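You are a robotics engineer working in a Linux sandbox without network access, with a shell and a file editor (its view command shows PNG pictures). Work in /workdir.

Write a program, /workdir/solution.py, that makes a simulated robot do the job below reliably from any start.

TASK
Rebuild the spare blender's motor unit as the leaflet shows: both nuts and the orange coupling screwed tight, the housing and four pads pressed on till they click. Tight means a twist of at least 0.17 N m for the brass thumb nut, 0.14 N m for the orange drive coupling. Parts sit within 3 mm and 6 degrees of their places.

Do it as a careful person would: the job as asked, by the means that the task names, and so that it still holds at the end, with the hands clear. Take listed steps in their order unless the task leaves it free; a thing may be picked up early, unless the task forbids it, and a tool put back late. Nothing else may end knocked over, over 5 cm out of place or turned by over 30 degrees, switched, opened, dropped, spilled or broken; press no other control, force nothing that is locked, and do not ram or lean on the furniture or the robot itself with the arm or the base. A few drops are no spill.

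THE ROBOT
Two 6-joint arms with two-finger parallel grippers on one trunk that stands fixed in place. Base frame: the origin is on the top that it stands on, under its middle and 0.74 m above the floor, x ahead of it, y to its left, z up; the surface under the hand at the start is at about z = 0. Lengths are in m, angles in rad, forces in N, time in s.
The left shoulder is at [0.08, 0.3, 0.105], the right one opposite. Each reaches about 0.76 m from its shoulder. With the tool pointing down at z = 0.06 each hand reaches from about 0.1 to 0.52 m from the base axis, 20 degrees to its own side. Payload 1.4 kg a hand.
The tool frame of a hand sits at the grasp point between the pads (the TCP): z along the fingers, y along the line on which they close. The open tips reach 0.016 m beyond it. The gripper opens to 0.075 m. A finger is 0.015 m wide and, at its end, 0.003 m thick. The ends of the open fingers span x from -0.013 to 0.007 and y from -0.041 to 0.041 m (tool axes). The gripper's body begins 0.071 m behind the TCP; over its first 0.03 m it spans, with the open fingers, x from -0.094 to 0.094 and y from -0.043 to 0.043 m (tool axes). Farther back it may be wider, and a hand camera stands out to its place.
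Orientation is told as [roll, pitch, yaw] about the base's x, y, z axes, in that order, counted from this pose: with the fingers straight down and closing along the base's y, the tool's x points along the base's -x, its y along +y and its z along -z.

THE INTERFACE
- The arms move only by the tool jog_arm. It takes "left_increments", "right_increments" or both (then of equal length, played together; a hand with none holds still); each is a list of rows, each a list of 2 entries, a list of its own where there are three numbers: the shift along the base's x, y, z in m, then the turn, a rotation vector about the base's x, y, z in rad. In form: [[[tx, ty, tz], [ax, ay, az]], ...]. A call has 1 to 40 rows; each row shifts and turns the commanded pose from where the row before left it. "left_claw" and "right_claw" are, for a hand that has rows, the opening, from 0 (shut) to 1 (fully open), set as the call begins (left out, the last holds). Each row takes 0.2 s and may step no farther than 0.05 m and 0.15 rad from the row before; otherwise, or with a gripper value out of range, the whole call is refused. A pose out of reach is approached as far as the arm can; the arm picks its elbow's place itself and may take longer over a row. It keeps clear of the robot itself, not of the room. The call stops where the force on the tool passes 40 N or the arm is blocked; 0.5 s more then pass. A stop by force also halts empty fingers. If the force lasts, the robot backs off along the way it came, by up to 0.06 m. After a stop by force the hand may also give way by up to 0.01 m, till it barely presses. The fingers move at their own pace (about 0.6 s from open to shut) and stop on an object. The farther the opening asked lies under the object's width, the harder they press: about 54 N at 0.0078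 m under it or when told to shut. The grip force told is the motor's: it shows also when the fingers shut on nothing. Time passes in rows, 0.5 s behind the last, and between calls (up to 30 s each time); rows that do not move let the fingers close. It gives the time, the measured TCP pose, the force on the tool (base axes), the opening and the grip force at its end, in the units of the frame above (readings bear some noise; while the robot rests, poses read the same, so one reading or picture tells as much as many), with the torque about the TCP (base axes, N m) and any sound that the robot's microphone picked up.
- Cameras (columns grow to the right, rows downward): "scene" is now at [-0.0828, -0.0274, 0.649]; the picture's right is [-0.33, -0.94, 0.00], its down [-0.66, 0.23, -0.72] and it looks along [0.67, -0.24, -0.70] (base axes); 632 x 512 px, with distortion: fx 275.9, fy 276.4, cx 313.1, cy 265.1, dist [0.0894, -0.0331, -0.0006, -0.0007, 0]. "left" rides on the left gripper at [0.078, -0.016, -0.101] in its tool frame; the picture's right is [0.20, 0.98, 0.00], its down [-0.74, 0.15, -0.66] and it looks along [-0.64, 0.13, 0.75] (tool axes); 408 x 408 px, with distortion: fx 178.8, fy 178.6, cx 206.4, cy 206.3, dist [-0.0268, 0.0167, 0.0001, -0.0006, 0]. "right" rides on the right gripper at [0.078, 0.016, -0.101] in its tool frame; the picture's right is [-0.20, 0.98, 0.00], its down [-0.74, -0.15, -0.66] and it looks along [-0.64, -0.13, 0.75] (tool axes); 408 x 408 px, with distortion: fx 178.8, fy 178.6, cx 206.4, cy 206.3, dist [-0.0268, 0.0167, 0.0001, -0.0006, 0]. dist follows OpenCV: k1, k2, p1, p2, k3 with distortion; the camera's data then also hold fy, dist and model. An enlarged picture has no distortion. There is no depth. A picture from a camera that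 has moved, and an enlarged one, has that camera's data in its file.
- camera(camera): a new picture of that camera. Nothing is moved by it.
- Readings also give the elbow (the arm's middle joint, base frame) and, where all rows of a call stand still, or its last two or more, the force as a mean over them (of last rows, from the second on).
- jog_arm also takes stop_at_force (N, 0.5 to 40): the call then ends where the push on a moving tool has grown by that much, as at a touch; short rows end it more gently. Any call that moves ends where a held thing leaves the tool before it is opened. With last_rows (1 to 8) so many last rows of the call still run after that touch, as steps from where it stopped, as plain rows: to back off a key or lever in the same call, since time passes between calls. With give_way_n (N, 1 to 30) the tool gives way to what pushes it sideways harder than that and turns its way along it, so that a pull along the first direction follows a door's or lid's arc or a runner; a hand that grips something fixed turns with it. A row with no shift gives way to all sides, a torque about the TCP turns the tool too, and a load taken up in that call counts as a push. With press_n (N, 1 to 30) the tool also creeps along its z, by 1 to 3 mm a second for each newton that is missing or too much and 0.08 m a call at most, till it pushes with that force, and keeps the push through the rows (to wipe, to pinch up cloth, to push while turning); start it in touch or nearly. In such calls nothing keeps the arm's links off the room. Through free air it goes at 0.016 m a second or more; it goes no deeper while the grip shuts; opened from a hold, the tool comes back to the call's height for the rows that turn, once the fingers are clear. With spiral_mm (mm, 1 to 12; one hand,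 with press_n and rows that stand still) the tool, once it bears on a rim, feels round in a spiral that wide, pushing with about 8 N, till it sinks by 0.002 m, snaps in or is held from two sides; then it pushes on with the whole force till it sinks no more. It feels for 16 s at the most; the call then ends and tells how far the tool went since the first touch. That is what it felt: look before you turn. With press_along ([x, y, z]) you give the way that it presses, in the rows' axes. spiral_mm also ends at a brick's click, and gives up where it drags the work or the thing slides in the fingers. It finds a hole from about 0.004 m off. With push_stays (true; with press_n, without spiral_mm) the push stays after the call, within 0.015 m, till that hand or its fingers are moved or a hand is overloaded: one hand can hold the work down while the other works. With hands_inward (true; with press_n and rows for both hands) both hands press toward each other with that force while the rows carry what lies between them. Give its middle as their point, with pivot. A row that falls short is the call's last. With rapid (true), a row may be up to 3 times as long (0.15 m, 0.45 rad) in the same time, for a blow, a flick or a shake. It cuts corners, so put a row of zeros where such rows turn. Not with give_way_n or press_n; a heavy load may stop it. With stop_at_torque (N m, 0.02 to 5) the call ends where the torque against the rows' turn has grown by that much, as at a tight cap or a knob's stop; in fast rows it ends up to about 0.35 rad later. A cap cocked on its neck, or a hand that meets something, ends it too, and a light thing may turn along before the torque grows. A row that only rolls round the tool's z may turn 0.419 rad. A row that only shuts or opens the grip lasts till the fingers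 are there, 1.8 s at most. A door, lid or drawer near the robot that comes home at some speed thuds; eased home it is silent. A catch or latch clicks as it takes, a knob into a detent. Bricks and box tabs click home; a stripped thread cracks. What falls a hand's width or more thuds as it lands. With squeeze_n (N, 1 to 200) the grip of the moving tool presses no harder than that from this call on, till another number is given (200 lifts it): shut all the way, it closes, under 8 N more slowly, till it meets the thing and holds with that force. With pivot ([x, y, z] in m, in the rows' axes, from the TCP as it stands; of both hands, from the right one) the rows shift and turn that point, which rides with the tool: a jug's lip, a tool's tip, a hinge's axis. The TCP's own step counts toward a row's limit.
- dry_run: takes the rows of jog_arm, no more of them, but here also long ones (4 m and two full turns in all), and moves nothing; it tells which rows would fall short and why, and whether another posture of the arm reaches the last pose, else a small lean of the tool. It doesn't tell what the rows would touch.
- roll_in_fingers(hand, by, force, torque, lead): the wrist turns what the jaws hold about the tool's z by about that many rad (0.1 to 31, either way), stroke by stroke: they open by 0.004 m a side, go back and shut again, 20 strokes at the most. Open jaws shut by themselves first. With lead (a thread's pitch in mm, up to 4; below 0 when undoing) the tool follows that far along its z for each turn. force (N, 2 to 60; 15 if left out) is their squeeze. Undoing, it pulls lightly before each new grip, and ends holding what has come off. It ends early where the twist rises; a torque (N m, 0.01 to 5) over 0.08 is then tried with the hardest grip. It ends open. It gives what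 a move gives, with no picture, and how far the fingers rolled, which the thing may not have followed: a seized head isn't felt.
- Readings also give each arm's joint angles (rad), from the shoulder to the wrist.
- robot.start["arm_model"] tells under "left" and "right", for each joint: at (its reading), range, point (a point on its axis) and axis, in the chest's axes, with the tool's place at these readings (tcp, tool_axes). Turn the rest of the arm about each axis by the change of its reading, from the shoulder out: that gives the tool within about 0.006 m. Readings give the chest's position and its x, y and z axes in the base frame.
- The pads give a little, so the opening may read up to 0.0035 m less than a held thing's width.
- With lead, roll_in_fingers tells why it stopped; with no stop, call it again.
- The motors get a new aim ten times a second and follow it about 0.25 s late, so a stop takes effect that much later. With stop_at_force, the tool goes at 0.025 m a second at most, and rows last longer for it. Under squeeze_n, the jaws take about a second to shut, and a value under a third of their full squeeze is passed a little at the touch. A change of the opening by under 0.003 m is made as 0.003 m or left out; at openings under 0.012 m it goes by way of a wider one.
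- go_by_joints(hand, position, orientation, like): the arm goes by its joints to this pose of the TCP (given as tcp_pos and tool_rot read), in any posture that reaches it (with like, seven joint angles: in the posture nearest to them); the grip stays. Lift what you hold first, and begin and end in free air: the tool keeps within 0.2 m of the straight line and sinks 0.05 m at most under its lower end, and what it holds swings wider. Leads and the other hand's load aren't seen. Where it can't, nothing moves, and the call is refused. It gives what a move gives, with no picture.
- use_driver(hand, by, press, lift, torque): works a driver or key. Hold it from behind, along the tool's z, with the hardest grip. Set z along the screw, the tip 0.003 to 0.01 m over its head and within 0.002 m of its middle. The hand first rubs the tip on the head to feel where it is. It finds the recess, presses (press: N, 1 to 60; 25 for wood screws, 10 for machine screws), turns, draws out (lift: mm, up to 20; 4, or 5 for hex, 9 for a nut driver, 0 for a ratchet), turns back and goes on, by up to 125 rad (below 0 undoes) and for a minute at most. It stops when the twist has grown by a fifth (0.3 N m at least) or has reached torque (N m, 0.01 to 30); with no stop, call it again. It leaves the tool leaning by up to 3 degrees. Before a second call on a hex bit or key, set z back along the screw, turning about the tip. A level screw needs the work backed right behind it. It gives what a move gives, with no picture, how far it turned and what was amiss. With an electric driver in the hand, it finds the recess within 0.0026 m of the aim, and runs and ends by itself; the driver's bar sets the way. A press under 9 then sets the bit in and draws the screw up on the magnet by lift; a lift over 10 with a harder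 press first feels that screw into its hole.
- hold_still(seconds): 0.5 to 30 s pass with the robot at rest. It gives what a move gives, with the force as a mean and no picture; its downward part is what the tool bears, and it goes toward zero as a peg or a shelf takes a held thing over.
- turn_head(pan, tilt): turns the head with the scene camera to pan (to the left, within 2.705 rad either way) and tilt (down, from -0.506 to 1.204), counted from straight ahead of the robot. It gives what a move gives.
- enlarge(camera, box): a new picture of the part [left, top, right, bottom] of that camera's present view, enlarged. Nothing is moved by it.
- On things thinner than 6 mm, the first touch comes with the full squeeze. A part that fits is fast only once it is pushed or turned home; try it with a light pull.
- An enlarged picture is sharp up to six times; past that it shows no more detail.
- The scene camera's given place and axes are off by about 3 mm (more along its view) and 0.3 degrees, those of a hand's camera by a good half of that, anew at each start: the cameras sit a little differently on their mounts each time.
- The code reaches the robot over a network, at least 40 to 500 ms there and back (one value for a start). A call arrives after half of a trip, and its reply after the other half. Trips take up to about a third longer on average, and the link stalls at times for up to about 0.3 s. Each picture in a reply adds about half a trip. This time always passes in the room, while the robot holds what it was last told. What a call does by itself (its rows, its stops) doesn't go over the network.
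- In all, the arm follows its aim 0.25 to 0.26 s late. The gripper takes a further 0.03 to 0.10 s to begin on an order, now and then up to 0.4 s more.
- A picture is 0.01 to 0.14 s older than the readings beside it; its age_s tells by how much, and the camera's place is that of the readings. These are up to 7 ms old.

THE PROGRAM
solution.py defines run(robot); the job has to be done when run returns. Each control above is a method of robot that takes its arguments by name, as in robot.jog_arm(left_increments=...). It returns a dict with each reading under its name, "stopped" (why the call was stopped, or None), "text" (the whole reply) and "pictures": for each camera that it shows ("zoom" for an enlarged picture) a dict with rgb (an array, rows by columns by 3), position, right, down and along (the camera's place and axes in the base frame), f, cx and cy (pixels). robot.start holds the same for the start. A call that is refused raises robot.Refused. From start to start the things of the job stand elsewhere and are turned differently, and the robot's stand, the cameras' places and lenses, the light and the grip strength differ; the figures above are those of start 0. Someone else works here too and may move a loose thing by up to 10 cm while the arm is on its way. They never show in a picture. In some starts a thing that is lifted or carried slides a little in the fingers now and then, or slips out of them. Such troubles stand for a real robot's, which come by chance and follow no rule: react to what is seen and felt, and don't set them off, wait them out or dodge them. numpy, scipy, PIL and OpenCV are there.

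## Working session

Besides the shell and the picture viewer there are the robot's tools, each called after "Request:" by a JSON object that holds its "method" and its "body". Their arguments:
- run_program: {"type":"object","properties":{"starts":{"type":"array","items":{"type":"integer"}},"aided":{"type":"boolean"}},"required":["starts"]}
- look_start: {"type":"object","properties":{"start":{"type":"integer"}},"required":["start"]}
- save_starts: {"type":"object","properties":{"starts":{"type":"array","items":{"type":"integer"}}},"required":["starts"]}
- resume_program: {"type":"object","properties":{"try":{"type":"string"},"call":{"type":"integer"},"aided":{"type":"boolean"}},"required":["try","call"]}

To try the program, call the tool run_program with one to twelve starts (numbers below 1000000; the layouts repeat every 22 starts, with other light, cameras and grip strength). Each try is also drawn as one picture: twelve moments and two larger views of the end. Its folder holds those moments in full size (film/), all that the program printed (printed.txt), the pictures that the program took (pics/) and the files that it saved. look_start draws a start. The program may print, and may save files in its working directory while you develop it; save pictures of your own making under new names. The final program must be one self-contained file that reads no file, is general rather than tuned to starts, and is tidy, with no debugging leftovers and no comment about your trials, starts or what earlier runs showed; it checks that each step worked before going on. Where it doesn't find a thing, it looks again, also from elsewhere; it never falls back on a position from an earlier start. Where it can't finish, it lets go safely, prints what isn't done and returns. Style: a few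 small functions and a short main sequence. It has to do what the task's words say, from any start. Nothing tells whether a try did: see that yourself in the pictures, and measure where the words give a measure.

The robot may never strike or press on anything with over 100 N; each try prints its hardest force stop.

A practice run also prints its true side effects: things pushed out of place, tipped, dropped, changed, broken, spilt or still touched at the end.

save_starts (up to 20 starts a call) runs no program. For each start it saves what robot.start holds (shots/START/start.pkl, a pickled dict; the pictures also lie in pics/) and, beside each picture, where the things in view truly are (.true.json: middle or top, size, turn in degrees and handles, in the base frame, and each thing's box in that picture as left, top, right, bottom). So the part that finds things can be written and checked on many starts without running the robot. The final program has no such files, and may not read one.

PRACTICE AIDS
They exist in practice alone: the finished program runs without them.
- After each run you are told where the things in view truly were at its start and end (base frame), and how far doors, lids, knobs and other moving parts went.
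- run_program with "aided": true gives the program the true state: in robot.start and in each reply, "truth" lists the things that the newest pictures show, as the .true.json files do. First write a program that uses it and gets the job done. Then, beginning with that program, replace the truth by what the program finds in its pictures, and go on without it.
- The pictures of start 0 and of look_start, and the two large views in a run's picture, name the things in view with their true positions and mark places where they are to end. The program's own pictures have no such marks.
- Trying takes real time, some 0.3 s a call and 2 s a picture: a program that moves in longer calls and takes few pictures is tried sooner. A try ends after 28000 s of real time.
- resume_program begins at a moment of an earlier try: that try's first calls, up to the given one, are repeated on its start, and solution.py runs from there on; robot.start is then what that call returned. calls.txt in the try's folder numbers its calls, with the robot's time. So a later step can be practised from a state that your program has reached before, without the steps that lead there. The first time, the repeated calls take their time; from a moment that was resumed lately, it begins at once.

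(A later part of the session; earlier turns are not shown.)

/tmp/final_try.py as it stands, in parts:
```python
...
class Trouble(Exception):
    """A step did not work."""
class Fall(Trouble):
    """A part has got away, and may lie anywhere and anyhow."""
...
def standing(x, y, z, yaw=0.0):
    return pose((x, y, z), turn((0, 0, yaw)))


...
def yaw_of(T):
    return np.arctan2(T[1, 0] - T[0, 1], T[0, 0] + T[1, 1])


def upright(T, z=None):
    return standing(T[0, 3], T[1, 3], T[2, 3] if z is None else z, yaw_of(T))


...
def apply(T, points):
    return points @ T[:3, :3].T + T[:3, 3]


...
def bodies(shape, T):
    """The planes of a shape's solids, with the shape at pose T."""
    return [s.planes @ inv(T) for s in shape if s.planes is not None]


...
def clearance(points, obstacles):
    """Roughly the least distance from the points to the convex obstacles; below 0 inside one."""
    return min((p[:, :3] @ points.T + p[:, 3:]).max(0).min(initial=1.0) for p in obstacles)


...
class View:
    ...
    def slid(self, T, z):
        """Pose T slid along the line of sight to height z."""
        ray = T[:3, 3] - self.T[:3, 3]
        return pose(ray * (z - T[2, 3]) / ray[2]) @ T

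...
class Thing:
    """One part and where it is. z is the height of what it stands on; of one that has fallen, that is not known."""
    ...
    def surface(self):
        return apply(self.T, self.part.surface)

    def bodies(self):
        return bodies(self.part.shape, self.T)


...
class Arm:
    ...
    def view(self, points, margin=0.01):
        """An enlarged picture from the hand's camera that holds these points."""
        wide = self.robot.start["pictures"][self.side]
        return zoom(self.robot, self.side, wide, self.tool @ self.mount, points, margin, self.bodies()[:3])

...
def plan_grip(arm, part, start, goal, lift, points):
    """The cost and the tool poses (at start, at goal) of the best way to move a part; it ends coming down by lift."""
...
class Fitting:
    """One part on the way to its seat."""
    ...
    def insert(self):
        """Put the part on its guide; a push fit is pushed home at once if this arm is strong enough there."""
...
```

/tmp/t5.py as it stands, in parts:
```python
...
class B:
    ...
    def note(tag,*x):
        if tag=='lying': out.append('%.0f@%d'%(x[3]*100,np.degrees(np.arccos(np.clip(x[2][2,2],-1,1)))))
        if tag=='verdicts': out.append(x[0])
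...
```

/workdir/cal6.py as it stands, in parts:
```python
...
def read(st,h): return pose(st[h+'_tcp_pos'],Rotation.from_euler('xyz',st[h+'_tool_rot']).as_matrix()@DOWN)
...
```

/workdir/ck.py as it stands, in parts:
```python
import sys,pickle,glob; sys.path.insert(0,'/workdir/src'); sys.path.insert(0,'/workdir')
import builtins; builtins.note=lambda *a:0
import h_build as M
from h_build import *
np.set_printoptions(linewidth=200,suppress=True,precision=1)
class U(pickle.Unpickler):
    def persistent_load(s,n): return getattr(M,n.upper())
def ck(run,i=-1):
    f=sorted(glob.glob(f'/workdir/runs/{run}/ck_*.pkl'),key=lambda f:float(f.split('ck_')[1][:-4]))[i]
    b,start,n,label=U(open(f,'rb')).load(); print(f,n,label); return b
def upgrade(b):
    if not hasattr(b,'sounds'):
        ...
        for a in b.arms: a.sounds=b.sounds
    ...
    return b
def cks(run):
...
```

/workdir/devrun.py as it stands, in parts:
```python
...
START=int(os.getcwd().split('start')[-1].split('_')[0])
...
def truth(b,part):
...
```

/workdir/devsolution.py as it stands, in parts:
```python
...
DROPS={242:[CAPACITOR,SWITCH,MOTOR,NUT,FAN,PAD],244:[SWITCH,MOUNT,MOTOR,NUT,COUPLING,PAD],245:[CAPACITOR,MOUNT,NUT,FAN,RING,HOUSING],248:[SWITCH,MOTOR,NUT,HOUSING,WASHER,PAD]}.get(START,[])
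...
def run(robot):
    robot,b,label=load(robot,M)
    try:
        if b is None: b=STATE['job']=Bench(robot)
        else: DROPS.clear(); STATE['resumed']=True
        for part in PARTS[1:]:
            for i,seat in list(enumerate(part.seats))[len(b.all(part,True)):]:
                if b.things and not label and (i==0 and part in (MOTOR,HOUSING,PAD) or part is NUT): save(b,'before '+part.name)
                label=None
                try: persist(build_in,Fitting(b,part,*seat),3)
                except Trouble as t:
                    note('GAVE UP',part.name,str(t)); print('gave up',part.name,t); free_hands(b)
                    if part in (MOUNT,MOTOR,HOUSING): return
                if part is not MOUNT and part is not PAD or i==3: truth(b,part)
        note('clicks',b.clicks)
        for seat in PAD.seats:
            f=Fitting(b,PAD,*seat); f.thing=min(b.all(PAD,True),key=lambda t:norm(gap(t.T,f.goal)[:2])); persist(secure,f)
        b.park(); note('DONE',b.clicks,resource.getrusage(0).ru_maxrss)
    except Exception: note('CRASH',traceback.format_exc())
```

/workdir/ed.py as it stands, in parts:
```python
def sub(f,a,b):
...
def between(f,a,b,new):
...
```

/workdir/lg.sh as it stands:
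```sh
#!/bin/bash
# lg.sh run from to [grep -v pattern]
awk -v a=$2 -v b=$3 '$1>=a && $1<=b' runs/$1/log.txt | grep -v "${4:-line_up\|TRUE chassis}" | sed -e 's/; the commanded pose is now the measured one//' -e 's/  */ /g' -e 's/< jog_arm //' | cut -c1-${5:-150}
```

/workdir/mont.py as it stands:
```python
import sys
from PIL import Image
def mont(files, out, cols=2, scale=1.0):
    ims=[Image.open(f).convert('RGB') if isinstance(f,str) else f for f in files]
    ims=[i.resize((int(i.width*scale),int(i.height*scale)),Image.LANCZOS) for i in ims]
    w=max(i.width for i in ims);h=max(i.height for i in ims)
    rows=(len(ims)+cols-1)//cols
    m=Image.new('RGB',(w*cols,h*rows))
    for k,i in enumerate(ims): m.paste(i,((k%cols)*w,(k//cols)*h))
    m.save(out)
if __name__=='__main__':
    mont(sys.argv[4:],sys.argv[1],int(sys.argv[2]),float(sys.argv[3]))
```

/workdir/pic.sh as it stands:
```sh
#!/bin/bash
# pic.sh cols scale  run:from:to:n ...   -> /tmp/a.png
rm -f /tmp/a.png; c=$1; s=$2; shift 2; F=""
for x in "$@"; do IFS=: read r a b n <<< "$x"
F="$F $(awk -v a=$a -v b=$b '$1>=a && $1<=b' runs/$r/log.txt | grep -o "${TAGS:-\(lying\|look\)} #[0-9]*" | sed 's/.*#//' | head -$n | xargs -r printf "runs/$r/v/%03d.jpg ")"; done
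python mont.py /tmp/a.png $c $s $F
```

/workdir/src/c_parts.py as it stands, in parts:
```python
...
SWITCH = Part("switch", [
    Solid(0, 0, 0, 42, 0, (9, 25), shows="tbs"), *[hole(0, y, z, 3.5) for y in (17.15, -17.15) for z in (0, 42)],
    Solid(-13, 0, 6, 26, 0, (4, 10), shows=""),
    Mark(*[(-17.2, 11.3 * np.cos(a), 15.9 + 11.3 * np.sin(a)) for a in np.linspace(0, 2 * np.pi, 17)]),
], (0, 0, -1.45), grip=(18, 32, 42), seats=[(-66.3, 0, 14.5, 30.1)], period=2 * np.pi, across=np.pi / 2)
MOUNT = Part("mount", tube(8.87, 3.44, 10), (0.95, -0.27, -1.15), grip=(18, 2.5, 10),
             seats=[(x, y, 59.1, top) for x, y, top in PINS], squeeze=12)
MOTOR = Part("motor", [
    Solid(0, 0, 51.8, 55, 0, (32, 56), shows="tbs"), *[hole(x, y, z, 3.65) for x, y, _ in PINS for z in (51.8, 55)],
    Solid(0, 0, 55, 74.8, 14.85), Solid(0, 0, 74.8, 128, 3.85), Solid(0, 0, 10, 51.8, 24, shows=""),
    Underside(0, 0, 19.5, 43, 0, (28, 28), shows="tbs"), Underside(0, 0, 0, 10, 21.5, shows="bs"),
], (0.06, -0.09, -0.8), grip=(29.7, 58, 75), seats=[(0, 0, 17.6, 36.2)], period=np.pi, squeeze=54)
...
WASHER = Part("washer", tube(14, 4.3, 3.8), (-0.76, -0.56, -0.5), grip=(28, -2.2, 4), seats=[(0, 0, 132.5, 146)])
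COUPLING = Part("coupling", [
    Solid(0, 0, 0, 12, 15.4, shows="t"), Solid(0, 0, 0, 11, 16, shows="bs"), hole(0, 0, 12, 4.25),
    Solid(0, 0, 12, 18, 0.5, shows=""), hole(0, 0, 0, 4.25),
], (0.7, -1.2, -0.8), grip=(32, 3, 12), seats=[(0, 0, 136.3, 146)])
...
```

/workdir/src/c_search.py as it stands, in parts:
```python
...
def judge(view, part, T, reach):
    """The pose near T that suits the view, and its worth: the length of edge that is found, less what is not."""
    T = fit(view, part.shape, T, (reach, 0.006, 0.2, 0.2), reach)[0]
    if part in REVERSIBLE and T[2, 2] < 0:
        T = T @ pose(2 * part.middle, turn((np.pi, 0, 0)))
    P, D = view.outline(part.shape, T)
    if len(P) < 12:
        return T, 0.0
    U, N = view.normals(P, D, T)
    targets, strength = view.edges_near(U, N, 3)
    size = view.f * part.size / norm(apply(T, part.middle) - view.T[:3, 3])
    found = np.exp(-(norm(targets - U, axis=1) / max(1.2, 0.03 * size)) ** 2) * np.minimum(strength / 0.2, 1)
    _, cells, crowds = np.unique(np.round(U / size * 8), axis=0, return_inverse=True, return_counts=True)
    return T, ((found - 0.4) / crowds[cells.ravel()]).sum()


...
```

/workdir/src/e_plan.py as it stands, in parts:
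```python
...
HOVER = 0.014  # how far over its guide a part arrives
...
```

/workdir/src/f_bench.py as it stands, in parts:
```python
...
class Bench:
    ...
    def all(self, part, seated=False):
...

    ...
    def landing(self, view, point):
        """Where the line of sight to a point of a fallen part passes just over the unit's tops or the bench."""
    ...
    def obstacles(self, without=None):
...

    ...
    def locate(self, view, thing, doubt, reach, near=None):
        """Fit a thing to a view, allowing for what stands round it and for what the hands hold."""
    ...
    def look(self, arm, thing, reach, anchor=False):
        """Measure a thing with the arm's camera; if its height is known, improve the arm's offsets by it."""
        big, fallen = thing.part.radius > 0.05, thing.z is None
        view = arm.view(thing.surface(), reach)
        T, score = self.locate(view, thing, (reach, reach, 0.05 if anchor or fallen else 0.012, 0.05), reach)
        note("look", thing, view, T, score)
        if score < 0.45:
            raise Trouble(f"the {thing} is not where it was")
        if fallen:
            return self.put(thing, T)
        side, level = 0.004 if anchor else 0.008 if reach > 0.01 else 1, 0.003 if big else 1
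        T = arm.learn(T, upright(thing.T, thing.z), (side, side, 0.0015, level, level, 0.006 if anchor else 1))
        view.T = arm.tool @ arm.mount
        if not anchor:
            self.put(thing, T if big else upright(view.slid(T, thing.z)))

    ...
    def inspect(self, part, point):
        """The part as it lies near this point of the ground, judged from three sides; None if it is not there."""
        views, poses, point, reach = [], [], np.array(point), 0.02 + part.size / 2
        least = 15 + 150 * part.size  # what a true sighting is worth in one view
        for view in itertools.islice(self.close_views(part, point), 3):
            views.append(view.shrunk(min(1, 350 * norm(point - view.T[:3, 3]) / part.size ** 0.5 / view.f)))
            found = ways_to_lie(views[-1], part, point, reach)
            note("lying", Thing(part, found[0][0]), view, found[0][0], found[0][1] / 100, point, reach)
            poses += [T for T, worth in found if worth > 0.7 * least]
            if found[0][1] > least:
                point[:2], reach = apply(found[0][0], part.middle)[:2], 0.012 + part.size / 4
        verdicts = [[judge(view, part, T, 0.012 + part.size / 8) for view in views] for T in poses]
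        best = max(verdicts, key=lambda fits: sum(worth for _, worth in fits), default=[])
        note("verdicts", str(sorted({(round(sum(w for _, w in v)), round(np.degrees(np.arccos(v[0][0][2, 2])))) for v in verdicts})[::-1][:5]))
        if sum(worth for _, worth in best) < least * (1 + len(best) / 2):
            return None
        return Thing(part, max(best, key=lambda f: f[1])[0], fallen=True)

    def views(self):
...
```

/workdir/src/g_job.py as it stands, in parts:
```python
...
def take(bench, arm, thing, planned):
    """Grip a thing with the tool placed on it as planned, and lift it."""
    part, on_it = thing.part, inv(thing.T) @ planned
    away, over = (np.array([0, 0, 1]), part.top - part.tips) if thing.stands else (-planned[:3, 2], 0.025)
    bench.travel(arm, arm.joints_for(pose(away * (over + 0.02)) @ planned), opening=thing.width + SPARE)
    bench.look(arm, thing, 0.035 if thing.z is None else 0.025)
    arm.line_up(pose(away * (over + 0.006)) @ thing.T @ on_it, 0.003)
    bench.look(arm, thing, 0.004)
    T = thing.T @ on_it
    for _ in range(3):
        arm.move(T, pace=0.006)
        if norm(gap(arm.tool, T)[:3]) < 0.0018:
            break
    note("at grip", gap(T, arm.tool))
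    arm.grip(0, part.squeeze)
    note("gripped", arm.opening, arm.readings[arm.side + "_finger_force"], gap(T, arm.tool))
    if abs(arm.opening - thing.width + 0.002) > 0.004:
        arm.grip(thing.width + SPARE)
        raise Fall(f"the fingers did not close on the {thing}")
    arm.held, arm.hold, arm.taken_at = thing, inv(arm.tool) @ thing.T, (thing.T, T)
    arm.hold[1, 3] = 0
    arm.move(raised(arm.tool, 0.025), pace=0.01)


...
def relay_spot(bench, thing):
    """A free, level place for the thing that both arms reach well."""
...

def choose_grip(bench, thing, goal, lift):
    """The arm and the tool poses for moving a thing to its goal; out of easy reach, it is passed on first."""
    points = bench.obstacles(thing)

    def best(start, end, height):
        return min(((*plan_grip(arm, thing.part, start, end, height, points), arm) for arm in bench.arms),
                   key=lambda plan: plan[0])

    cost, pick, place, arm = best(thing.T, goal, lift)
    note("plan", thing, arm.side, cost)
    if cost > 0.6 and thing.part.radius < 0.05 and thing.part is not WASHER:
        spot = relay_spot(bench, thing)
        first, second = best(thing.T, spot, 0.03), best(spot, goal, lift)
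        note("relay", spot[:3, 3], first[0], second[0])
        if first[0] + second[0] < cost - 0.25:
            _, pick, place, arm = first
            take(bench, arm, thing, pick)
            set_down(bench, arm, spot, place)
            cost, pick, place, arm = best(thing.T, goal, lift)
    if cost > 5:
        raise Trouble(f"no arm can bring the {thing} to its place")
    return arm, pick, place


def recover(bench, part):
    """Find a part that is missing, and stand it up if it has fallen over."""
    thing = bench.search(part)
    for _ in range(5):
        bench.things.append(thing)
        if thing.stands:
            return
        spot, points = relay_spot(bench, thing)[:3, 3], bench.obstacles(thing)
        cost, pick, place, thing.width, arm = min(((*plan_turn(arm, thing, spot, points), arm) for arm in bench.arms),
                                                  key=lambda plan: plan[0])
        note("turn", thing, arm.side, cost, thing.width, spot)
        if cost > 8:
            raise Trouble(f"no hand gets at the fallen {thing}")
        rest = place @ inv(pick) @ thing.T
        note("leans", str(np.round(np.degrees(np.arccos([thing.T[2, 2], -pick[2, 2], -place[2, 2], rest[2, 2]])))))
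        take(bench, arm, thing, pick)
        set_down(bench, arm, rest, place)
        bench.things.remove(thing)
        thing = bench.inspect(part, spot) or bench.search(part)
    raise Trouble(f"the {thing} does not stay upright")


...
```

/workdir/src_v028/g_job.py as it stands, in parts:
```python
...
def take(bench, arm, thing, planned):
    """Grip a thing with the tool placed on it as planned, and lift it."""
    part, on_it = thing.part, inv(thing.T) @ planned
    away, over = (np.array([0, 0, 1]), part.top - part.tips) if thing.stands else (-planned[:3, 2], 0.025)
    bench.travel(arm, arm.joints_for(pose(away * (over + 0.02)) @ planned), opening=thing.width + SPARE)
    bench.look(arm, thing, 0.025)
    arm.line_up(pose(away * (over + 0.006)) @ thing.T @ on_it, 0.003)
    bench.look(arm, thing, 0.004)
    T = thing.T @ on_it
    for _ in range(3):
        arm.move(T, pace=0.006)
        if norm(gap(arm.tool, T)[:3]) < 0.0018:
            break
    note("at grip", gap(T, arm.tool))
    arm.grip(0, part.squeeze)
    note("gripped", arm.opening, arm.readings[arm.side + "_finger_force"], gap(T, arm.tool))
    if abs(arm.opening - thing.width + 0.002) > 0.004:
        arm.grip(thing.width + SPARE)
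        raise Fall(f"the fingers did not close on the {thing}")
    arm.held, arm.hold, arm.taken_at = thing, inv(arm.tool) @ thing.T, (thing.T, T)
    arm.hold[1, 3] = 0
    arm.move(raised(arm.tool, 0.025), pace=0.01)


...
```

View /tmp/a.png

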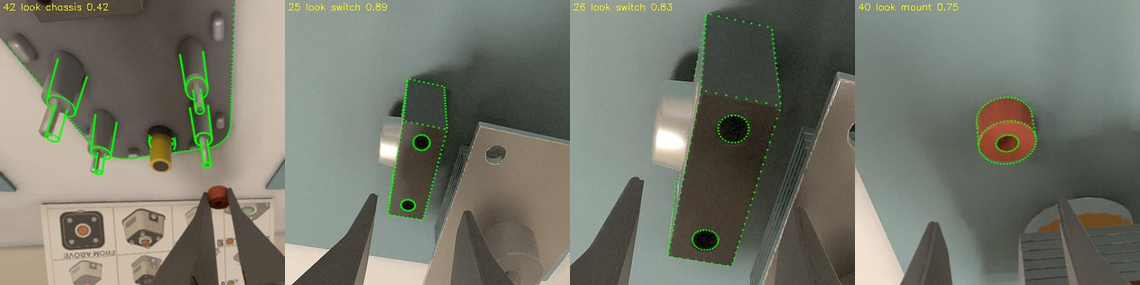

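```bash
cd /workdir && cat runs/02[1-9]_*/log.txt 2>/dev/null | awk '$2=="look"{k=$4; n[k]++; if($5<0.55) l[k]=l[k]" "$5} END{for(k in n) print k,n[k],l[k]}' | cut -c1-400; echo; cat runs/02[1-9]_*/log.txt | awk '$2=="plan"&&$5>1.0{print $3,$5}' | sort | uniq -c | tr '\n' ';'; echo; cat runs/02[1-9]_*/log.txt | grep " relay " | sed 's/.*\] //' | awk '$1>0.7||$2>0.9' | tr '\n' ';'; echo; ./lg.sh 029_start244 1738 1776 | cut -c1-150; ./lg.sh 029_start244 2170 2204 | cut -c1-150;  ./lg.sh 029_start244 2500 2518 | cut -c1-150; TAGS='look' ./pic.sh 5 0.7 029_start244:1774:1775:1 029_start244:2170:2204:2 029_start244:2765:2771:1 029_start244:1850:1861:1
```

```text
switch 159  0.14 0.43 0.29 0.30 0.26 0.21 0.34 0.01 0.52 0.32
fan 158  0.53
pad 442  0.28 0.28 0.42 0.38 0.41 0.43 0.37 0.54 0.46 0.49 0.52 0.41 0.22 0.30 0.25 0.33 0.39 0.28 0.26 0.28 0.25 0.33 0.39 0.30 0.05 0.04 0.10 0.39 0.37 0.30 0.34 0.45 0.20 0.20 0.26 0.35 0.14 0.14 0.18 0.18 0.46 0.49 0.53 0.51 0.54 0.54 0.53 0.54 0.46 0.00 0.36 0.00 0.28 0.39 0.51 0.38 0.00 0.47 0.37 0.25
washer 104  0.51 0.08 0.43 0.07 0.25
nut 333  0.00 0.54 0.17 0.33 0.04 0.16 0.38 0.37 0.29 0.26 0.29 0.22
capacitor 138  0.28 0.31 0.53 0.53
motor 320  0.47 0.40 0.34 0.53 0.45 0.48 0.17 0.21 0.38 0.22 0.26 0.24 0.53 0.38 0.33
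ring 104  0.13 0.32 0.00 0.00 0.00 0.20
coupling 133  0.51 0.43 0.43 0.52 0.49 0.21 0.24 0.21 0.27 0.30 0.25 0.25 0.04 0.23 0.22 0.12 0.14
mount 433  0.07 0.14 0.02 0.42 0.45 0.43 0.10 0.12
chassis 1708  0.52 0.50 0.50 0.52 0.54 0.51 0.29 0.39 0.53 0.37 0.44 0.34 0.49 0.49 0.47 0.44 0.54 0.37 0.48 0.32 0.50 0.27 0.42 0.36 0.43 0.16 0.16 0.24 0.25 0.52 0.46 0.53 0.49 0.49 0.42
housing 1037  0.43 0.48 0.39 0.29 0.33 0.47 0.32 0.44 0.45 0.43 0.33 0.38 0.40 0.42 0.37 0.30 0.31 0.35 0.25 0.28 0.54 0.54 0.53 0.42

      1 capacitor 1.574;      1 fan 1.026;      1 fan 1.069;      1 fan 1.206;      1 fan 1.209;      1 fan 1.229;      1 fan 1.255;      1 fan 5.257;      1 fan 5.259;      1 fan 5.261;      1 fan 5.271;      1 fan 5.272;      1 fan 5.274;      2 fan 5.276;      1 fan 5.284;      2 fan 5.288;      1 fan 5.291;      1 fan 5.293;      1 fan 5.296;      1 fan 5.297;      1 fan 5.299;      1 fan 5.301;      1 fan 5.304;      1 fan 5.324;      1 fan 5.358;      1 mount 1.07;      1 nut 1.003;      1 nut 1.008;      1 nut 1.011;      2 nut 1.013;      1 nut 1.014;      1 nut 1.017;      1 nut 1.022;      2 nut 1.046;      1 nut 1.05;      1 nut 1.057;      1 nut 1.059;      1 nut 1.06;      1 nut 1.064;      1 nut 1.067;      1 nut 1.072;      1 nut 1.073;      1 nut 1.074;      1 nut 1.077;      1 nut 1.087;      1 nut 1.095;      1 nut 1.1;      1 nut 1.103;      1 nut 1.104;      2 nut 1.105;      2 nut 1.106;      1 nut 1.113;      1 nut 1.116;      1 nut 1.118;      1 nut 1.123;      1 nut 1.126;      1 nut 1.133;      2 nut 1.142;      1 nut 1.143;      1 nut 1.15;      1 nut 1.161;      1 nut 1.162;      1 nut 1.191;      1 nut 1.197;      1 nut 1.203;      1 nut 1.204;      1 nut 1.213;      1 nut 1.229;      1 nut 1.25;      1 nut 1.255;      1 nut 1.388;      1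 nut 1.397;      1 nut 1.4;      1 pad 1.012;      1 pad 1.032;      1 pad 1.058;      1 pad 1.061;      1 pad 1.064;      1 pad 1.152;      1 pad 1.169;      1 pad 19.55;      4 pad inf;      1 switch 1.056;      1 switch 4.171;      1 switch 6.734;      1 switch inf;
inf 0.3392;inf 0.3353;inf 0.3353;inf 0.3379;3.372 0.1452;19.53 0.4581;0.805 0.4116;33.87 0.2469;0.8713 0.1114;0.9595 0.1139;6.008 0.2338;
1738.6 travel right 0 0 [ 1.1 1.1 -0.5 -2.7 12.1 4.5]
1738.6 lying #186 coupling 0.31 d [0. 0. 0. 0. 0. 0.] at [169.5 -1. 0.7]
1738.6 verdicts [(89, 0), (86, 0), (71, 176), (66, 178), (66, 176)]
1738.6 RECOVERED coupling [169.5 -0.9 0.7]
1738.6 plan coupling left 0.4559
1751.3 travel right 0.35 0 [ 1.8 -0.9 -4.7 -7.4 11.8 -8.7]
1756.5 travel left 0.15 0 [ 0.9 -2.4 8. -28.5 -6.9 20.5]
1756.5 look #187 coupling 0.76 d [-7.5 0.4 -0.4 9.7 -0. -0.1] at [162. -0.5 0.4]
1759.2 look #188 coupling 0.79 d [ 0.8 0.4 -0. -1.8 3.2 0. ] at [162.9 -0.2 0.3]
1761.0 at grip [ 1.1 -0. -0.3 10.5 1.8 3.6]
1762.9 gripped 0.0311 22.7 [ 0.3 0.5 -2.4 8.7 5.6 0.1]
1768.8 travel left 0.25 0 [ -0.4 -2.3 7.4 -12.8 -16.3 -8.6]
1768.8 look #189 housing 0.60 d [ -2.5 4.6 -6. -32. -59.6 32.3] at [350.1 70.1 8. ]
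1768.8 held #190 coupling 0.67 d [-0. -0. -0.1 2.2 2.3 -0.1] at [339.7 72. 171.9]
1774.7 look #191 housing 0.42 d [-2.6 -0.7 1.6 19. 50.1 -1.3] at [325.6 83.2 14.8]
1774.7 TROUBLE the housing is not where it was
2170.1 travel left 0 0 [-0.3 -1.6 -3.5 8.3 3. 17.8]
2170.1 lying #217 pad 0.26 d [0. 0. 0. 0. 0. 0.] at [325.7 25.2 129.2]
2170.1 verdicts [(78, 176), (77, 176), (76, 176), (52, 5), (51, 5)]
2170.1 turn pad left 4.348 0.01918 [120. 120. 0.]
2170.1 leans [176. 52. 34. 91.]
2190.2 travel left 0.07 0 [ 0.2 1.9 7.3 2.8 -3.3 -3.6]
2190.2 look #218 pad 0.74 d [ -4.7 38.7 10.4 -46. 107.8 6.4] at [321. 63.9 139.5]
2195.0 look #219 pad 0.47 d [ -9.2 -0.3 2.3 -13.8 63.1 1.4] at [311.7 63.6 141.8]
2199.3 at grip [-0.5 1.5 -2.5 6.2 5.7 -0.5]
2202.3 gripped 0 10.8 [-0.2 -0. -2.9 9.3 6.8 -2.5]
2203.5 TROUBLE the fingers did not close on the pad
2501.4 travel right 0 0 [ 2.2 -1.2 3.7 4.8 -37.3 -2.2]
2501.4 look #239 pad 0.84 d [ 5.3 -13.2 1.3 142.9 69.4 -5.6] at [331.5 13.1 129.9]
2506.2 look #240 pad 0.68 d [ 2.4 -2.1 2.5 -37.7 -38.5 -2.2] at [333.9 11.1 132.4]
2510.4 at grip [-1.3 0.1 -3. -5.8 4.7 -2.4]
2516.2 gripped 0.023 10.7 [-4.7 -0.6 -2.7 -8.3 23.5 4.2]
2517.4 TROUBLE the fingers did not close on the pad
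2517.4 GAVE UP pad the fingers did not close on the pad
```

View /tmp/a.png

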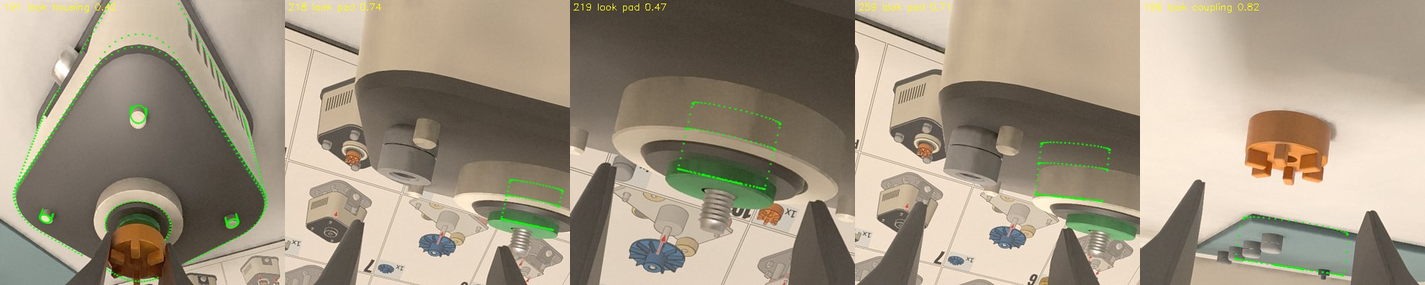

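```bash
cd /workdir && for f in runs/02[1-9]_*/log.txt; do awk -v f=$f '$2=="relay"{s=$0; sub(/.*\] /,"",s); split(s,a," "); if(a[1]>1.5||a[1]=="inf") print f,prev,"|",s} {prev=$0}' $f; done | cut -c1-120; echo; for f in runs/02[1-9]_*/log.txt; do awk -v f=$f '$2=="look"&&($4=="chassis"||$4=="housing")&&$5<0.47{print f,$1,$3,$4,$5,$7,$8,$9,$10,$11,$12,$13}' $f; done | cut -c6-120
```

```text
runs/021_start0/log.txt 1316.8 plan pad left inf | inf 0.3392
runs/021_start0/log.txt 1316.8 plan pad left inf | inf 0.3353
runs/021_start0/log.txt 1324.1 plan pad left inf | inf 0.3353
runs/021_start0/log.txt 1350.8 plan pad left inf | inf 0.3379
runs/023_start13/log.txt  112.2 plan switch right 4.171 | 3.372 0.1452
runs/023_start15/log.txt 1630.9 plan pad left 19.55 | 19.53 0.4581
runs/024_start3/log.txt  347.6 plan switch left inf | 33.87 0.2469
runs/029_start242/log.txt  304.1 plan switch left 6.734 | 6.008 0.2338

021_start0/log.txt 1162.7 #159 housing 0.43 [ 15.4 2.6 9.5 0.6 4.9 -40.9]
021_start1/log.txt 1174.4 #159 housing 0.39 [ 12.4 1.2 14.9 -18.2 -18.2 -11.5]
021_start1/log.txt 1510.9 #201 housing 0.29 [ 11.5 4.4 4.7 -24. -2.4 -43.1]
021_start1/log.txt 1535.9 #204 housing 0.33 [ 4.9 14.1 -1.8 9.7 -7.2 4.8]
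021_start11/log.txt 1060.9 #143 housing 0.32 [ 11.1 -5. 13.7 -4.3 -18.4 -5.6]
021_start11/log.txt 1170.3 #156 chassis 0.29 [-15.2 -0.7 -33.2 14.2 13.6 2.1] at
021_start11/log.txt 1232.1 #161 chassis 0.39 [ 2.4 -18.6 14.7 24.6 -20.2 -5.2]
021_start11/log.txt 1301.8 #168 chassis 0.37 [-17.4 -0.7 -32.6 33.7 -39.9 -13.4] at
021_start11/log.txt 1362.5 #173 chassis 0.44 [ -3.9 -10.7 31.2 16.6 21.4 -5.1]
021_start11/log.txt 1412.6 #178 chassis 0.34 [ 0.1 -14.3 13. -61.9 36.4 15.
021_start2/log.txt 883.9 #103 housing 0.44 [ 2.3 3. -1.6 9.3 13. 3.
021_start2/log.txt 909.5 #105 housing 0.45 [ 0.5 2.5 -0.5 20. 18.2 16.8]
021_start2/log.txt 957.2 #111 housing 0.43 [-1.3 -0.6 -0.1 7.3 20.1 4. ]
021_start21/log.txt 1603.4 #189 chassis 0.44 [ 9.4 -4.3 -1.6 -43. 14.3 -21.1]
021_start6/log.txt 742.2 #88 chassis 0.37 [ -10.2 12. -11.4 10. -127.4 14.2]
021_start6/log.txt 1525.9 #174 chassis 0.32 [17.4 5.7 8.5 31.4 -3.4 20.7] at
021_start6/log.txt 1598.7 #181 chassis 0.27 [-14.1 5.4 -24.9 11.9 43.4 -58.3] at
021_start6/log.txt 1644.3 #184 chassis 0.42 [-15.1 26.7 19.1 4.3 -6.6 16.5] at
021_start6/log.txt 1688.2 #187 chassis 0.36 [-14.7 26.7 23.9 -0.9 -13. 21. ]
021_start7/log.txt 891.5 #111 housing 0.33 [ 5.9 4.6 3.7 24.5 10.2 -4.1]
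021_start7/log.txt 912.1 #113 housing 0.38 [ 0.6 7.9 11.6 33.1 -2.7 43.6]
021_start7/log.txt 1664.8 #201 chassis 0.43 [ 28.5 19.7 1.4 19.5 -54.3 30.1]
021_start7/log.txt 1682.6 #204 housing 0.40 [ 14.1 7.5 6.9 32. -41.3 21.
021_start7/log.txt 1731.3 #208 housing 0.42 [ 13.7 8.1 2.7 14.5 -13. 42.5]
021_start7/log.txt 1785.5 #214 housing 0.37 [-1.7 6.4 0.7 7.1 1.8 5.4] at
021_start7/log.txt 1813.8 #217 housing 0.30 [-6.6 14.8 -9.4 47.5 4. 8.6] at
021_start7/log.txt 1861.0 #221 housing 0.31 [ -6.9 15.8 -11.4 -36.9 16.5 -2.8]
021_start7/log.txt 1914.7 #227 housing 0.35 [ -6.2 7. -10.3 -8.2 11.5 33.9]
021_start7/log.txt 1944.5 #230 housing 0.25 [-1.5 14.7 4.3 13.4 7.4 16.1] at
021_start7/log.txt 1994.4 #234 housing 0.28 [-2.8 14.1 6. 4.2 -7. 34.4] at
022_start13/log.txt 938.1 #102 chassis 0.16 [ 8.9 25.2 17.4 5.2 3.6 14.3]
022_start13/log.txt 963.1 #105 chassis 0.16 [ -7.2 8.7 -31.2 7.8 4.6 26.5]
022_start8/log.txt 871.7 #97 chassis 0.24 [ -3.4 36. -11.9 9.9 -4.4 -37.7]
022_start8/log.txt 899.0 #99 chassis 0.25 [-12.9 23.3 -9.9 -4.3 4.3 -19.5] at
024_start17/log.txt 476.9 #96 chassis 0.46 [ 2.7 1.4 2.7 -10.8 -26.3 22.4]
029_start244/log.txt 1774.7 #191 housing 0.42 [-2.6 -0.7 1.6 19. 50.1 -1.3] at
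029_start245/log.txt 398.9 #42 chassis 0.42 [ 8.3 -0.6 -4.8 -6.5 17.9 14.1]
```

```bash
cd /workdir && ./lg.sh 023_start13 85 150 | cut -c1-140 | grep -v travel; echo; ./lg.sh 024_start3 320 400 | cut -c1-140 | grep -v travel; echo; ./lg.sh 023_start15 1600 1680 | cut -c1-140 | grep -v travel; ls runs/023_start13/survey* runs/024_start3/survey* runs/023_start15/survey*
```

```text
 86.8 look #9 chassis 0.84 d [-0.2 0.1 -0.2 0.1 1.2 0.8] at [ 376.2 -221.4 -1.1]
 86.8 held #10 capacitor 0.64 d [-0.2 0. 0.1 0.3 0.1 0. ] at [ 423.3 -245.2 31.9]
 90.8 lowered capacitor to 0.0039 at [0.3 0.3 3.8] [0.0, 0.6, 1.8]
 92.0 lowered capacitor to -0.003 at [1.3 0.3 0.8] [-0.4, 1.2, 4.5]
 92.0 look #11 chassis 0.79 d [-0.2 0.1 -0.3 -0.3 -0.4 0.9] at [ 376.2 -221.2 -1. ]
 92.0 held #12 capacitor 0.61 d [ -1.4 0.1 1.3 2.5 -25.5 -0. ] at [ 423.3 -244. 16.1]
 92.0 SEEN capacitor [-0.8 0.5 2.3] [ 3.9 -28.3 3. ]
 96.0 CHECK #13 capacitor 0.66 d [ 3.2 0.9 1.7 11.1 -23.4 0. ] at [ 426.2 -243.7 15.5]
 96.0 TRUE capacitor [[0.423, -0.24], [0.014, 0.056], -137.0, 0]
 98.4 CHECKPOINT before switch call 54
 98.4 plan switch right 0.473
 103.8 look #14 switch 0.29 d [ 15.2 18.7 15.9 1.6 -2.2 -37.7] at [367.4 64.9 23.9]
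 103.8 TROUBLE the switch is not where it was
 112.2 unit #15 chassis 0.78 d [-0.1 0.9 0.1 -1. 0.9 2.7] at [ 376.2 -220.3 -0.6]
 112.2 survey 19
 112.2 plan switch right 4.171
 112.2 relay [160. -40. 0.] 3.372 0.1452
 138.4 look #16 switch 0.81 d [ -6.7 -1. -0.6 1.7 -2. -11.4] at [387.3 78.1 7.4]
 141.0 look #17 switch 0.69 d [ 0.9 0.7 -0.2 -2.5 1.5 6. ] at [390.2 79. 7.8]
 144.7 at grip [-1.6 1.8 -3.3 3.3 10.3 1.4]
 146.7 gripped 0.0173 26.1 [-0.5 1.1 -3. 0.4 6.3 0.7]

 347.6 search #21 switch 1.00 d [0. 0. 0. 0. 0. 0.] at [ 60.2 268.3 0. ]
 347.6 plan switch left inf
 347.6 relay [140. -60. 0.] 33.87 0.2469
 347.6 right hand out of reach, approached as far as the arm can: row 18 (row 18: the arm would meet the other arm; short by 0.006 m and 0.0
 361.2 TROUBLE the right arm was stopped on its way
 370.1 unit #22 chassis 0.78 d [-0.2 0.1 0.3 -1.9 1.8 -0.3] at [ 362. -221.9 0.3]
 370.1 survey 18

1602.5 unit #184 housing 0.80 d [-10.7 6.7 -1.6 3.6 2. -6.6] at [324.7 74.7 12.4]
1602.5 survey 19
1615.7 look #185 housing 0.89 d [10. -6.4 0.6 7.7 3.6 14.7] at [333.6 68. 14.6]
1620.0 look #186 housing 0.83 d [ 1.7 0.3 -0.4 -7.8 -5. -8.5] at [336. 66.3 14.4]
1621.5 touch left 0.3 [ -0.1 0.2 3.1 -6.7 -12.8 -0.8]
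1623.9 pushed 10 [-1.9 0.4 -1.6 8.8 7.9 -2.4] [-2.6, 0.5, 7.8]
1625.1 pushed 14.5 [-2.1 0.8 -2.5 8.4 10.8 -1.5] [2.2, -1.5, 14.3]
1626.3 pushed 19 [-2.2 0.8 -3.2 9.4 11.4 -3.8] [1.6, -1.6, 19.2]
1627.6 pushed 23.5 [-3. 1.4 -4.3 12. 14.8 -3.8] [-0.9, 0.0, 20.0]
1627.6 heard: snap
1628.8 pushed 28 [-3.6 1.5 -8.1 19.7 22.5 -2.7] [-0.1, -1.0, 24.1]
1630.9 plan pad left 19.55
1630.9 relay [160. -20. 0.] 19.53 0.4581
1630.9 TROUBLE no arm can bring the pad to its place
1639.4 unit #187 housing 0.80 d [-10.6 7.4 -1.7 7. 3.2 -3.4] at [324.6 74.7 12.4]
1639.4 survey 19
1639.4 plan pad right 0.922
1639.4 relay [160. -40. 0.] 0.1197 0.4422
1654.6 look #188 pad 0.90 d [ 10.5 -1.3 -2.6 -12.4 1.7 -0.1] at [ 222.7 -320.3 5.4]
1656.8 look #189 pad 0.85 d [ 0.4 -0.2 -0.3 -13.6 -2.7 -0. ] at [ 223.4 -320.1 7.7]
1658.2 at grip [-0.7 0.2 -0.2 4.5 0.4 3.7]
1660.0 gripped 0.0162 11.6 [-1. 0.9 -1.5 9.7 7.4 5.7]
1670.2 set down [ 1. 2.9 1.8 -0.1 -10.3 2328.5] [1.6, 2.8, 8.3]
runs/023_start13/survey_112.jpg
runs/023_start13/survey_112.pkl
runs/023_start13/survey_9.jpg
runs/023_start13/survey_9.pkl
runs/023_start15/survey_1445.jpg
runs/023_start15/survey_1445.pkl
runs/023_start15/survey_1602.jpg
runs/023_start15/survey_1602.pkl
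runs/023_start15/survey_1639.jpg
runs/023_start15/survey_1639.pkl
runs/023_start15/survey_473.jpg
runs/023_start15/survey_473.pkl
runs/023_start15/survey_723.jpg
runs/023_start15/survey_723.pkl
runs/023_start15/survey_8.jpg
runs/023_start15/survey_8.pkl
runs/024_start3/survey_1188.jpg
runs/024_start3/survey_1188.pkl
runs/024_start3/survey_204.jpg
runs/024_start3/survey_204.pkl
runs/024_start3/survey_370.jpg
runs/024_start3/survey_370.pkl
runs/024_start3/survey_74.jpg
runs/024_start3/survey_74.pkl
runs/024_start3/survey_9.jpg
runs/024_start3/survey_9.pkl
runs/024_start3/survey_961.jpg
runs/024_start3/survey_961.pkl
```

```bash
cd /workdir && python - <<'E'
from ed import *
between('g_job.py','def choose_grip(','def recover(','''def best_grip(bench, thing, start, goal, lift=0.03):
    """The cost, the two tool poses and the arm of the best way to move a thing."""
    points = bench.obstacles(thing)
    return min(((*plan_grip(arm, thing.part, start, goal, lift, points), arm) for arm in bench.arms),
               key=lambda plan: plan[0])


def put_aside(bench, thing):
    spot = relay_spot(bench, thing)
    cost, pick, place, arm = best_grip(bench, thing, thing.T, spot)
    note("aside", thing, arm.side, cost, spot[:3, 3])
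    if cost > 5:
        raise Trouble(f"no hand gets at the {thing}")
    take(bench, arm, thing, pick)
    set_down(bench, arm, spot, place)


def choose_grip(bench, thing, goal, lift):
    """The arm and the tool poses for moving a thing to its goal, after making room or passing it on if need be."""
    cost, pick, place, arm = best_grip(bench, thing, thing.T, goal, lift)
    note("plan", thing, arm.side, cost)
    if cost > 0.6 and thing.part.radius < 0.05:
        spot = relay_spot(bench, thing)
        gaps = {t: clearance(thing.surface(), t.bodies()) for t in bench.things if not t.seated and t is not thing}
        first, second = best_grip(bench, thing, thing.T, spot)[0], best_grip(bench, thing, spot, goal, lift)[0]
        note("relay", spot[:3, 3], first, second)
        if min(cost, first) > 2 and min(gaps.values(), default=1) < 0.025:
            put_aside(bench, min(gaps, key=gaps.get))
            return choose_grip(bench, thing, goal, lift)
        if first + second < cost - 0.25 and (thing.part is not WASHER or cost > 5):
            put_aside(bench, thing)
            cost, pick, place, arm = best_grip(bench, thing, thing.T, goal, lift)
    if cost > 5:
        raise Trouble(f"no arm can bring the {thing} to its place")
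    return arm, pick, place


''')
sub('g_job.py','''    bench.look(arm, thing, 0.035 if thing.z is None else 0.025)
''','''    bench.look(arm, thing, 0.025)
''')
sub('g_job.py','''    note("at grip", gap(T, arm.tool))
''','''    note("at grip", gap(T, arm.tool))
    if norm(gap(arm.tool, T)[:3]) > 0.008:
        raise Fall(f"the fingers do not get round the {thing}")
''')
sub('g_job.py','''    if abs(arm.opening - thing.width + 0.002) > 0.004:
''','''    if not -0.002 < thing.width - arm.opening < (0.006 if thing.stands else 0.3 * thing.width):
''')
sub('f_bench.py','''        if score < 0.45:
            raise Trouble(f"the {thing} is not where it was")''','''        if score < (0.38 if thing.seated else 0.45):
            raise Trouble(f"the {thing} is not where it was")''')
sub('f_bench.py','''        view = arm.view(thing.surface(), reach)
        T, score = self.locate(view, thing, (reach, reach, 0.05 if anchor or fallen else 0.012, 0.05), reach)
''','''        view = arm.view(thing.surface(), 1.4 * reach if fallen else reach)
        for far in np.array([0.6, 1.4] if fallen else [1]) * reach:
            T, score = self.locate(view, thing, (far, far, 0.05 if anchor or fallen else 0.012, 0.05), far)
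            if score > 0.55:
                break
''')
sub('f_bench.py','''        return Thing(part, max(best, key=lambda f: f[1])[0], fallen=True)
''','''        (T, _), view = max(zip(best, views), key=lambda pair: pair[0][1])
        thing, floor = Thing(part, T, fallen=True), self.landing(view, apply(T, part.middle))[2]
        return Thing(part, upright(view.slid(T, floor))) if thing.stands and abs(T[2, 3] - floor) < 0.006 else thing
''')
sub('c_search.py','''    return T, ((found - 0.4) / crowds[cells.ravel()]).sum()
''','''    teeth = 4 * (part is COUPLING and T[2, 2] > 0.9)  # they hide part of its top
    return T, ((found - 0.4) / crowds[cells.ravel()]).sum() + teeth
''')
E
cat > /tmp/t9.py <<'E'
import sys,time; sys.path.insert(0,'/workdir')
from ck import *
import g_job as G, builtins
builtins.note=lambda *a:print(*[np.round(x*1000) if isinstance(x,np.ndarray) else x for x in a])
b,label,n=list(cks('029_start242'))[1]; print(label,n)
th=Thing(SWITCH,standing(0.4205,0.0745,0.008,yaw_of(first:=np.eye(4))+np.radians(-88))); b.things.append(th)
def take(b,arm,t,pick): print('TAKE',t,arm.side); arm.held=t
def set_down(b,arm,spot,place): print('SET',arm.held,np.round(spot[:3,3]*1000)); arm.held.T=spot; arm.held=None
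G.take=take; G.set_down=set_down
f=Fitting(b,SWITCH,*SWITCH.seats[0]); t0=time.time()
G.choose_grip(b,th,f.goal,f.entry+HOVER); print(time.time()-t0)
for part in (MOUNT,MOTOR):
  for s in part.seats:
    f=Fitting(b,part,*s); th=b.all(part)[0]; G.choose_grip(b,th,f.goal,0.082 if part is MOTOR else f.entry+HOVER); th.T=f.goal; th.seated=True
E
OMP_NUM_THREADS=1 python /tmp/t9.py; grep -n CHECKPOINT runs/029_start242/log.txt runs/029_start248/log.txt | head
```

```text
fallen switch 129
plan switch right 1.325946661949109
relay [160.   0.   0.] 0.954346810985153 0.23379518583471667
0.2692246437072754
plan mount right 0.6256129512476791
relay [160.   0.   0.] 0.011961122321556921 0.1195516063339738
aside mount left 0.011961122321556921 [160.   0.   0.]
TAKE mount left
SET mount [160.   0.   0.]
plan mount right 0.20305177072861225
plan mount right 0.4286023891329922
plan mount right 0.11520764600183984
plan motor right 0.6953903007860932
runs/029_start242/log.txt:29: 105.3 CHECKPOINT fallen capacitor call 58
runs/029_start242/log.txt:74: 231.2 CHECKPOINT fallen switch call 129
runs/029_start242/log.txt:206: 544.7 CHECKPOINT before motor call 301
runs/029_start242/log.txt:215: 571.9 CHECKPOINT fallen motor call 319
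runs/029_start242/log.txt:242: 697.4 CHECKPOINT fallen motor call 370
runs/029_start248/log.txt:52: 156.0 CHECKPOINT fallen switch call 79
runs/029_start248/log.txt:98: 474.1 CHECKPOINT fallen switch call 151
runs/029_start248/log.txt:208: 733.6 CHECKPOINT before motor call 277
runs/029_start248/log.txt:222: 784.1 CHECKPOINT fallen motor call 307
runs/029_start248/log.txt:252: 963.3 CHECKPOINT fallen motor call 397
```

```bash
cd /workdir && python - <<'E'
from ed import *
sub('g_job.py','''min(cost, first) > 2 and min(gaps.values(), default=1) < 0.025''','''min(cost, first) > 0.8 and min(gaps.values(), default=1) < 0.02''')
s=open('devsolution.py').read()
s=s.replace("                if part is not MOUNT and part is not PAD or i==3: truth(b,part)\n","                if part is not MOUNT and part is not PAD or i==3: truth(b,part)\n                if 'resumed' in STATE and not DROPS and part is {242:MOTOR,248:SWITCH}.get(START): return\n")
open('devsolution.py','w').write(s)
E
OMP_NUM_THREADS=1 python /tmp/t9.py; cp devsolution.py solution.py
```

```text
fallen switch 129
plan switch right 1.325946661949109
relay [160.   0.   0.] 0.954346810985153 0.23379518583471667
aside motor left 0.5012786136200331 [160.   0.   0.]
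TAKE motor left
SET motor [160.   0.   0.]
plan switch right 1.0662352882868977
relay [140. 140.   0.] 18.49589077634527 0.4387939501015793
0.5088658332824707
plan mount right 0.6273926136338794
relay [ 140. -140.    0.] 0.1402894748301659 0.21278736550084992
aside mount left 0.1402894748301659 [ 140. -140.    0.]
TAKE mount left
SET mount [ 140. -140.    0.]
plan mount right 0.20305177072861225
plan mount right 0.4286023891329922
plan mount right 0.11520764600183984
plan motor right 0.37039133279380493
```

Request:
{"method": "resume_program", "body": {"try": "029_start242", "call": 129, "aided": true}}

```text
start 242: the program ran to its end; ended at 612 s after 225 calls; force stops 0; side effects: none; picture: runs/030_start242/film.png
truly, at the start (base frame, m): blender chassis middle [0.353, -0.216, 0.044], turned -78.0 degrees; speed switch block middle [0.366, 0.033, 0.029], turned -88.0 degrees; yellow capacitor middle [0.368, 0.113, 0.029], turned -88.0 degrees; red rubber mount middle [0.281, 0.18, 0.013], turned -88.0 degrees; red rubber mount middle [0.283, 0.12, 0.013], turned -88.0 degrees; red rubber mount middle [0.285, 0.06, 0.013], turned -88.0 degrees; red rubber mount middle [0.287, 0.0, 0.013], turned -88.0 degrees; blender motor middle [0.47, 0.056, 0.072], turned -88.0 degrees; blue cooling fan middle [0.471, 0.196, 0.018], turned -88.0 degrees; cream seat ring middle [0.312, -0.442, 0.014], turned -92.0 degrees; green washer middle [0.393, -0.604, 0.018], turned -92.0 degrees; brass thumb nut middle [0.365, 0.223, 0.015], turned -88.0 degrees; brass thumb nut middle [0.367, 0.168, 0.015], turned -88.0 degrees; cream housing middle [0.442, -0.455, 0.067], turned -92.0 degrees; grey jug pad middle [0.253, -0.395, 0.016], turned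 -92.0 degrees; grey jug pad middle [0.252, -0.455, 0.016], turned -92.0 degrees
truly, at the end (base frame, m): blender chassis middle [0.353, -0.216, 0.044], turned -78.0 degrees; speed switch block middle [0.284, -0.231, 0.035], turned -78.0 degrees; yellow capacitor middle [0.404, -0.206, 0.035], turned -115.0 degrees; red rubber mount middle [0.323, -0.176, 0.063], turned -133.0 degrees; red rubber mount middle [0.342, -0.266, 0.063], turned -142.0 degrees; blender motor middle [0.353, -0.217, 0.082], turned -78.0 degrees; blue cooling fan middle [0.471, 0.196, 0.018], turned -88.0 degrees; cream seat ring middle [0.312, -0.442, 0.014], turned -92.0 degrees; brass thumb nut middle [0.366, 0.222, 0.015], turned -88.0 degrees; brass thumb nut middle [0.367, 0.167, 0.015], turned -88.0 degrees; cream housing middle [0.442, -0.455, 0.067], turned -92.0 degrees; grey jug pad middle [0.253, -0.395, 0.016], turned -92.0 degrees; grey jug pad middle [0.252, -0.455, 0.016], turned -92.0 degrees; grey jug pad middle [0.25, -0.515, 0.016], turned -92.0 degrees; grey jug pad middle [0.248, -0.575, 0.016], turned -92.0 degrees; right parts board middle [0.375, -0.504, 0.011], turned -92.0 degrees
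```

```bash
cd /workdir && grep "plan\|relay\|aside\|TROUBLE\|set down\|at grip\|RECOV" runs/030_start242/log.txt | cut -c1-110 | head -24; python build.py && cp solution.py final_v031.py && rm -rf src_v031 && cp -r src src_v031 && grep -n "note(\|# dev\|truth" solution.py; OMP_NUM_THREADS=1 python -c "import solution" && python -m pyflakes solution.py
```

```text
 303.3 RECOVERED switch [423.4  74.6   8. ]
 303.3 plan switch left 7.028
 303.3 relay [160.   0.   0.] 6.167 0.2338
 303.3 aside motor left 0.5013 [160.   0.   0.]
 338.4 at grip [  0.9   0.4   5.9  -7.3 -11.1  -3. ]
 347.6 set down [ 1.   1.7  0.3  1.9 -9.7  3.3] [0.2, -2.1, 3.4]
 350.7 plan switch left 1.053
 350.7 relay [ 120. -140.    0.] 0.3491 11.93
 364.7 at grip [ 0.2  0.8 -0.9 -3.1  1.3 -0.1]
 395.0 plan mount right 0.129
 414.4 at grip [-0.4 -1.   0.1 -2.5 -0.1 -3.2]
 437.5 plan mount right 0.2025
 446.8 at grip [ 0.6  0.2  0.5 -3.1  1.3  1.5]
 468.1 plan mount right 0.4266
 481.6 at grip [ 1.1  0.4  1.   7.3 -1.9  2.2]
 502.2 plan mount right 0.6259
 502.2 relay [280. 100.   8.] 0.01855 0.3032
 502.2 aside mount left 0.01855 [280. 100.   8.]
 518.3 at grip [-1.1  0.8  1.  -1.1 -0.7  3.3]
 526.2 set down [  -0.7   -1.1    0.1   -4.5   -4.8 -237.6] [-0.4, 0.3, 6.0]
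 547.7 at grip [-0.9  0.5 -1.4 -5.9  5.   1.6]
 570.5 plan motor right 0.3699
 580.8 at grip [ 0.9 -0.   0.5 -0.5 -0.2  0.1]
unused arg edges eye
1611 lines; longest 119
python3.13: No module named pyflakes
```

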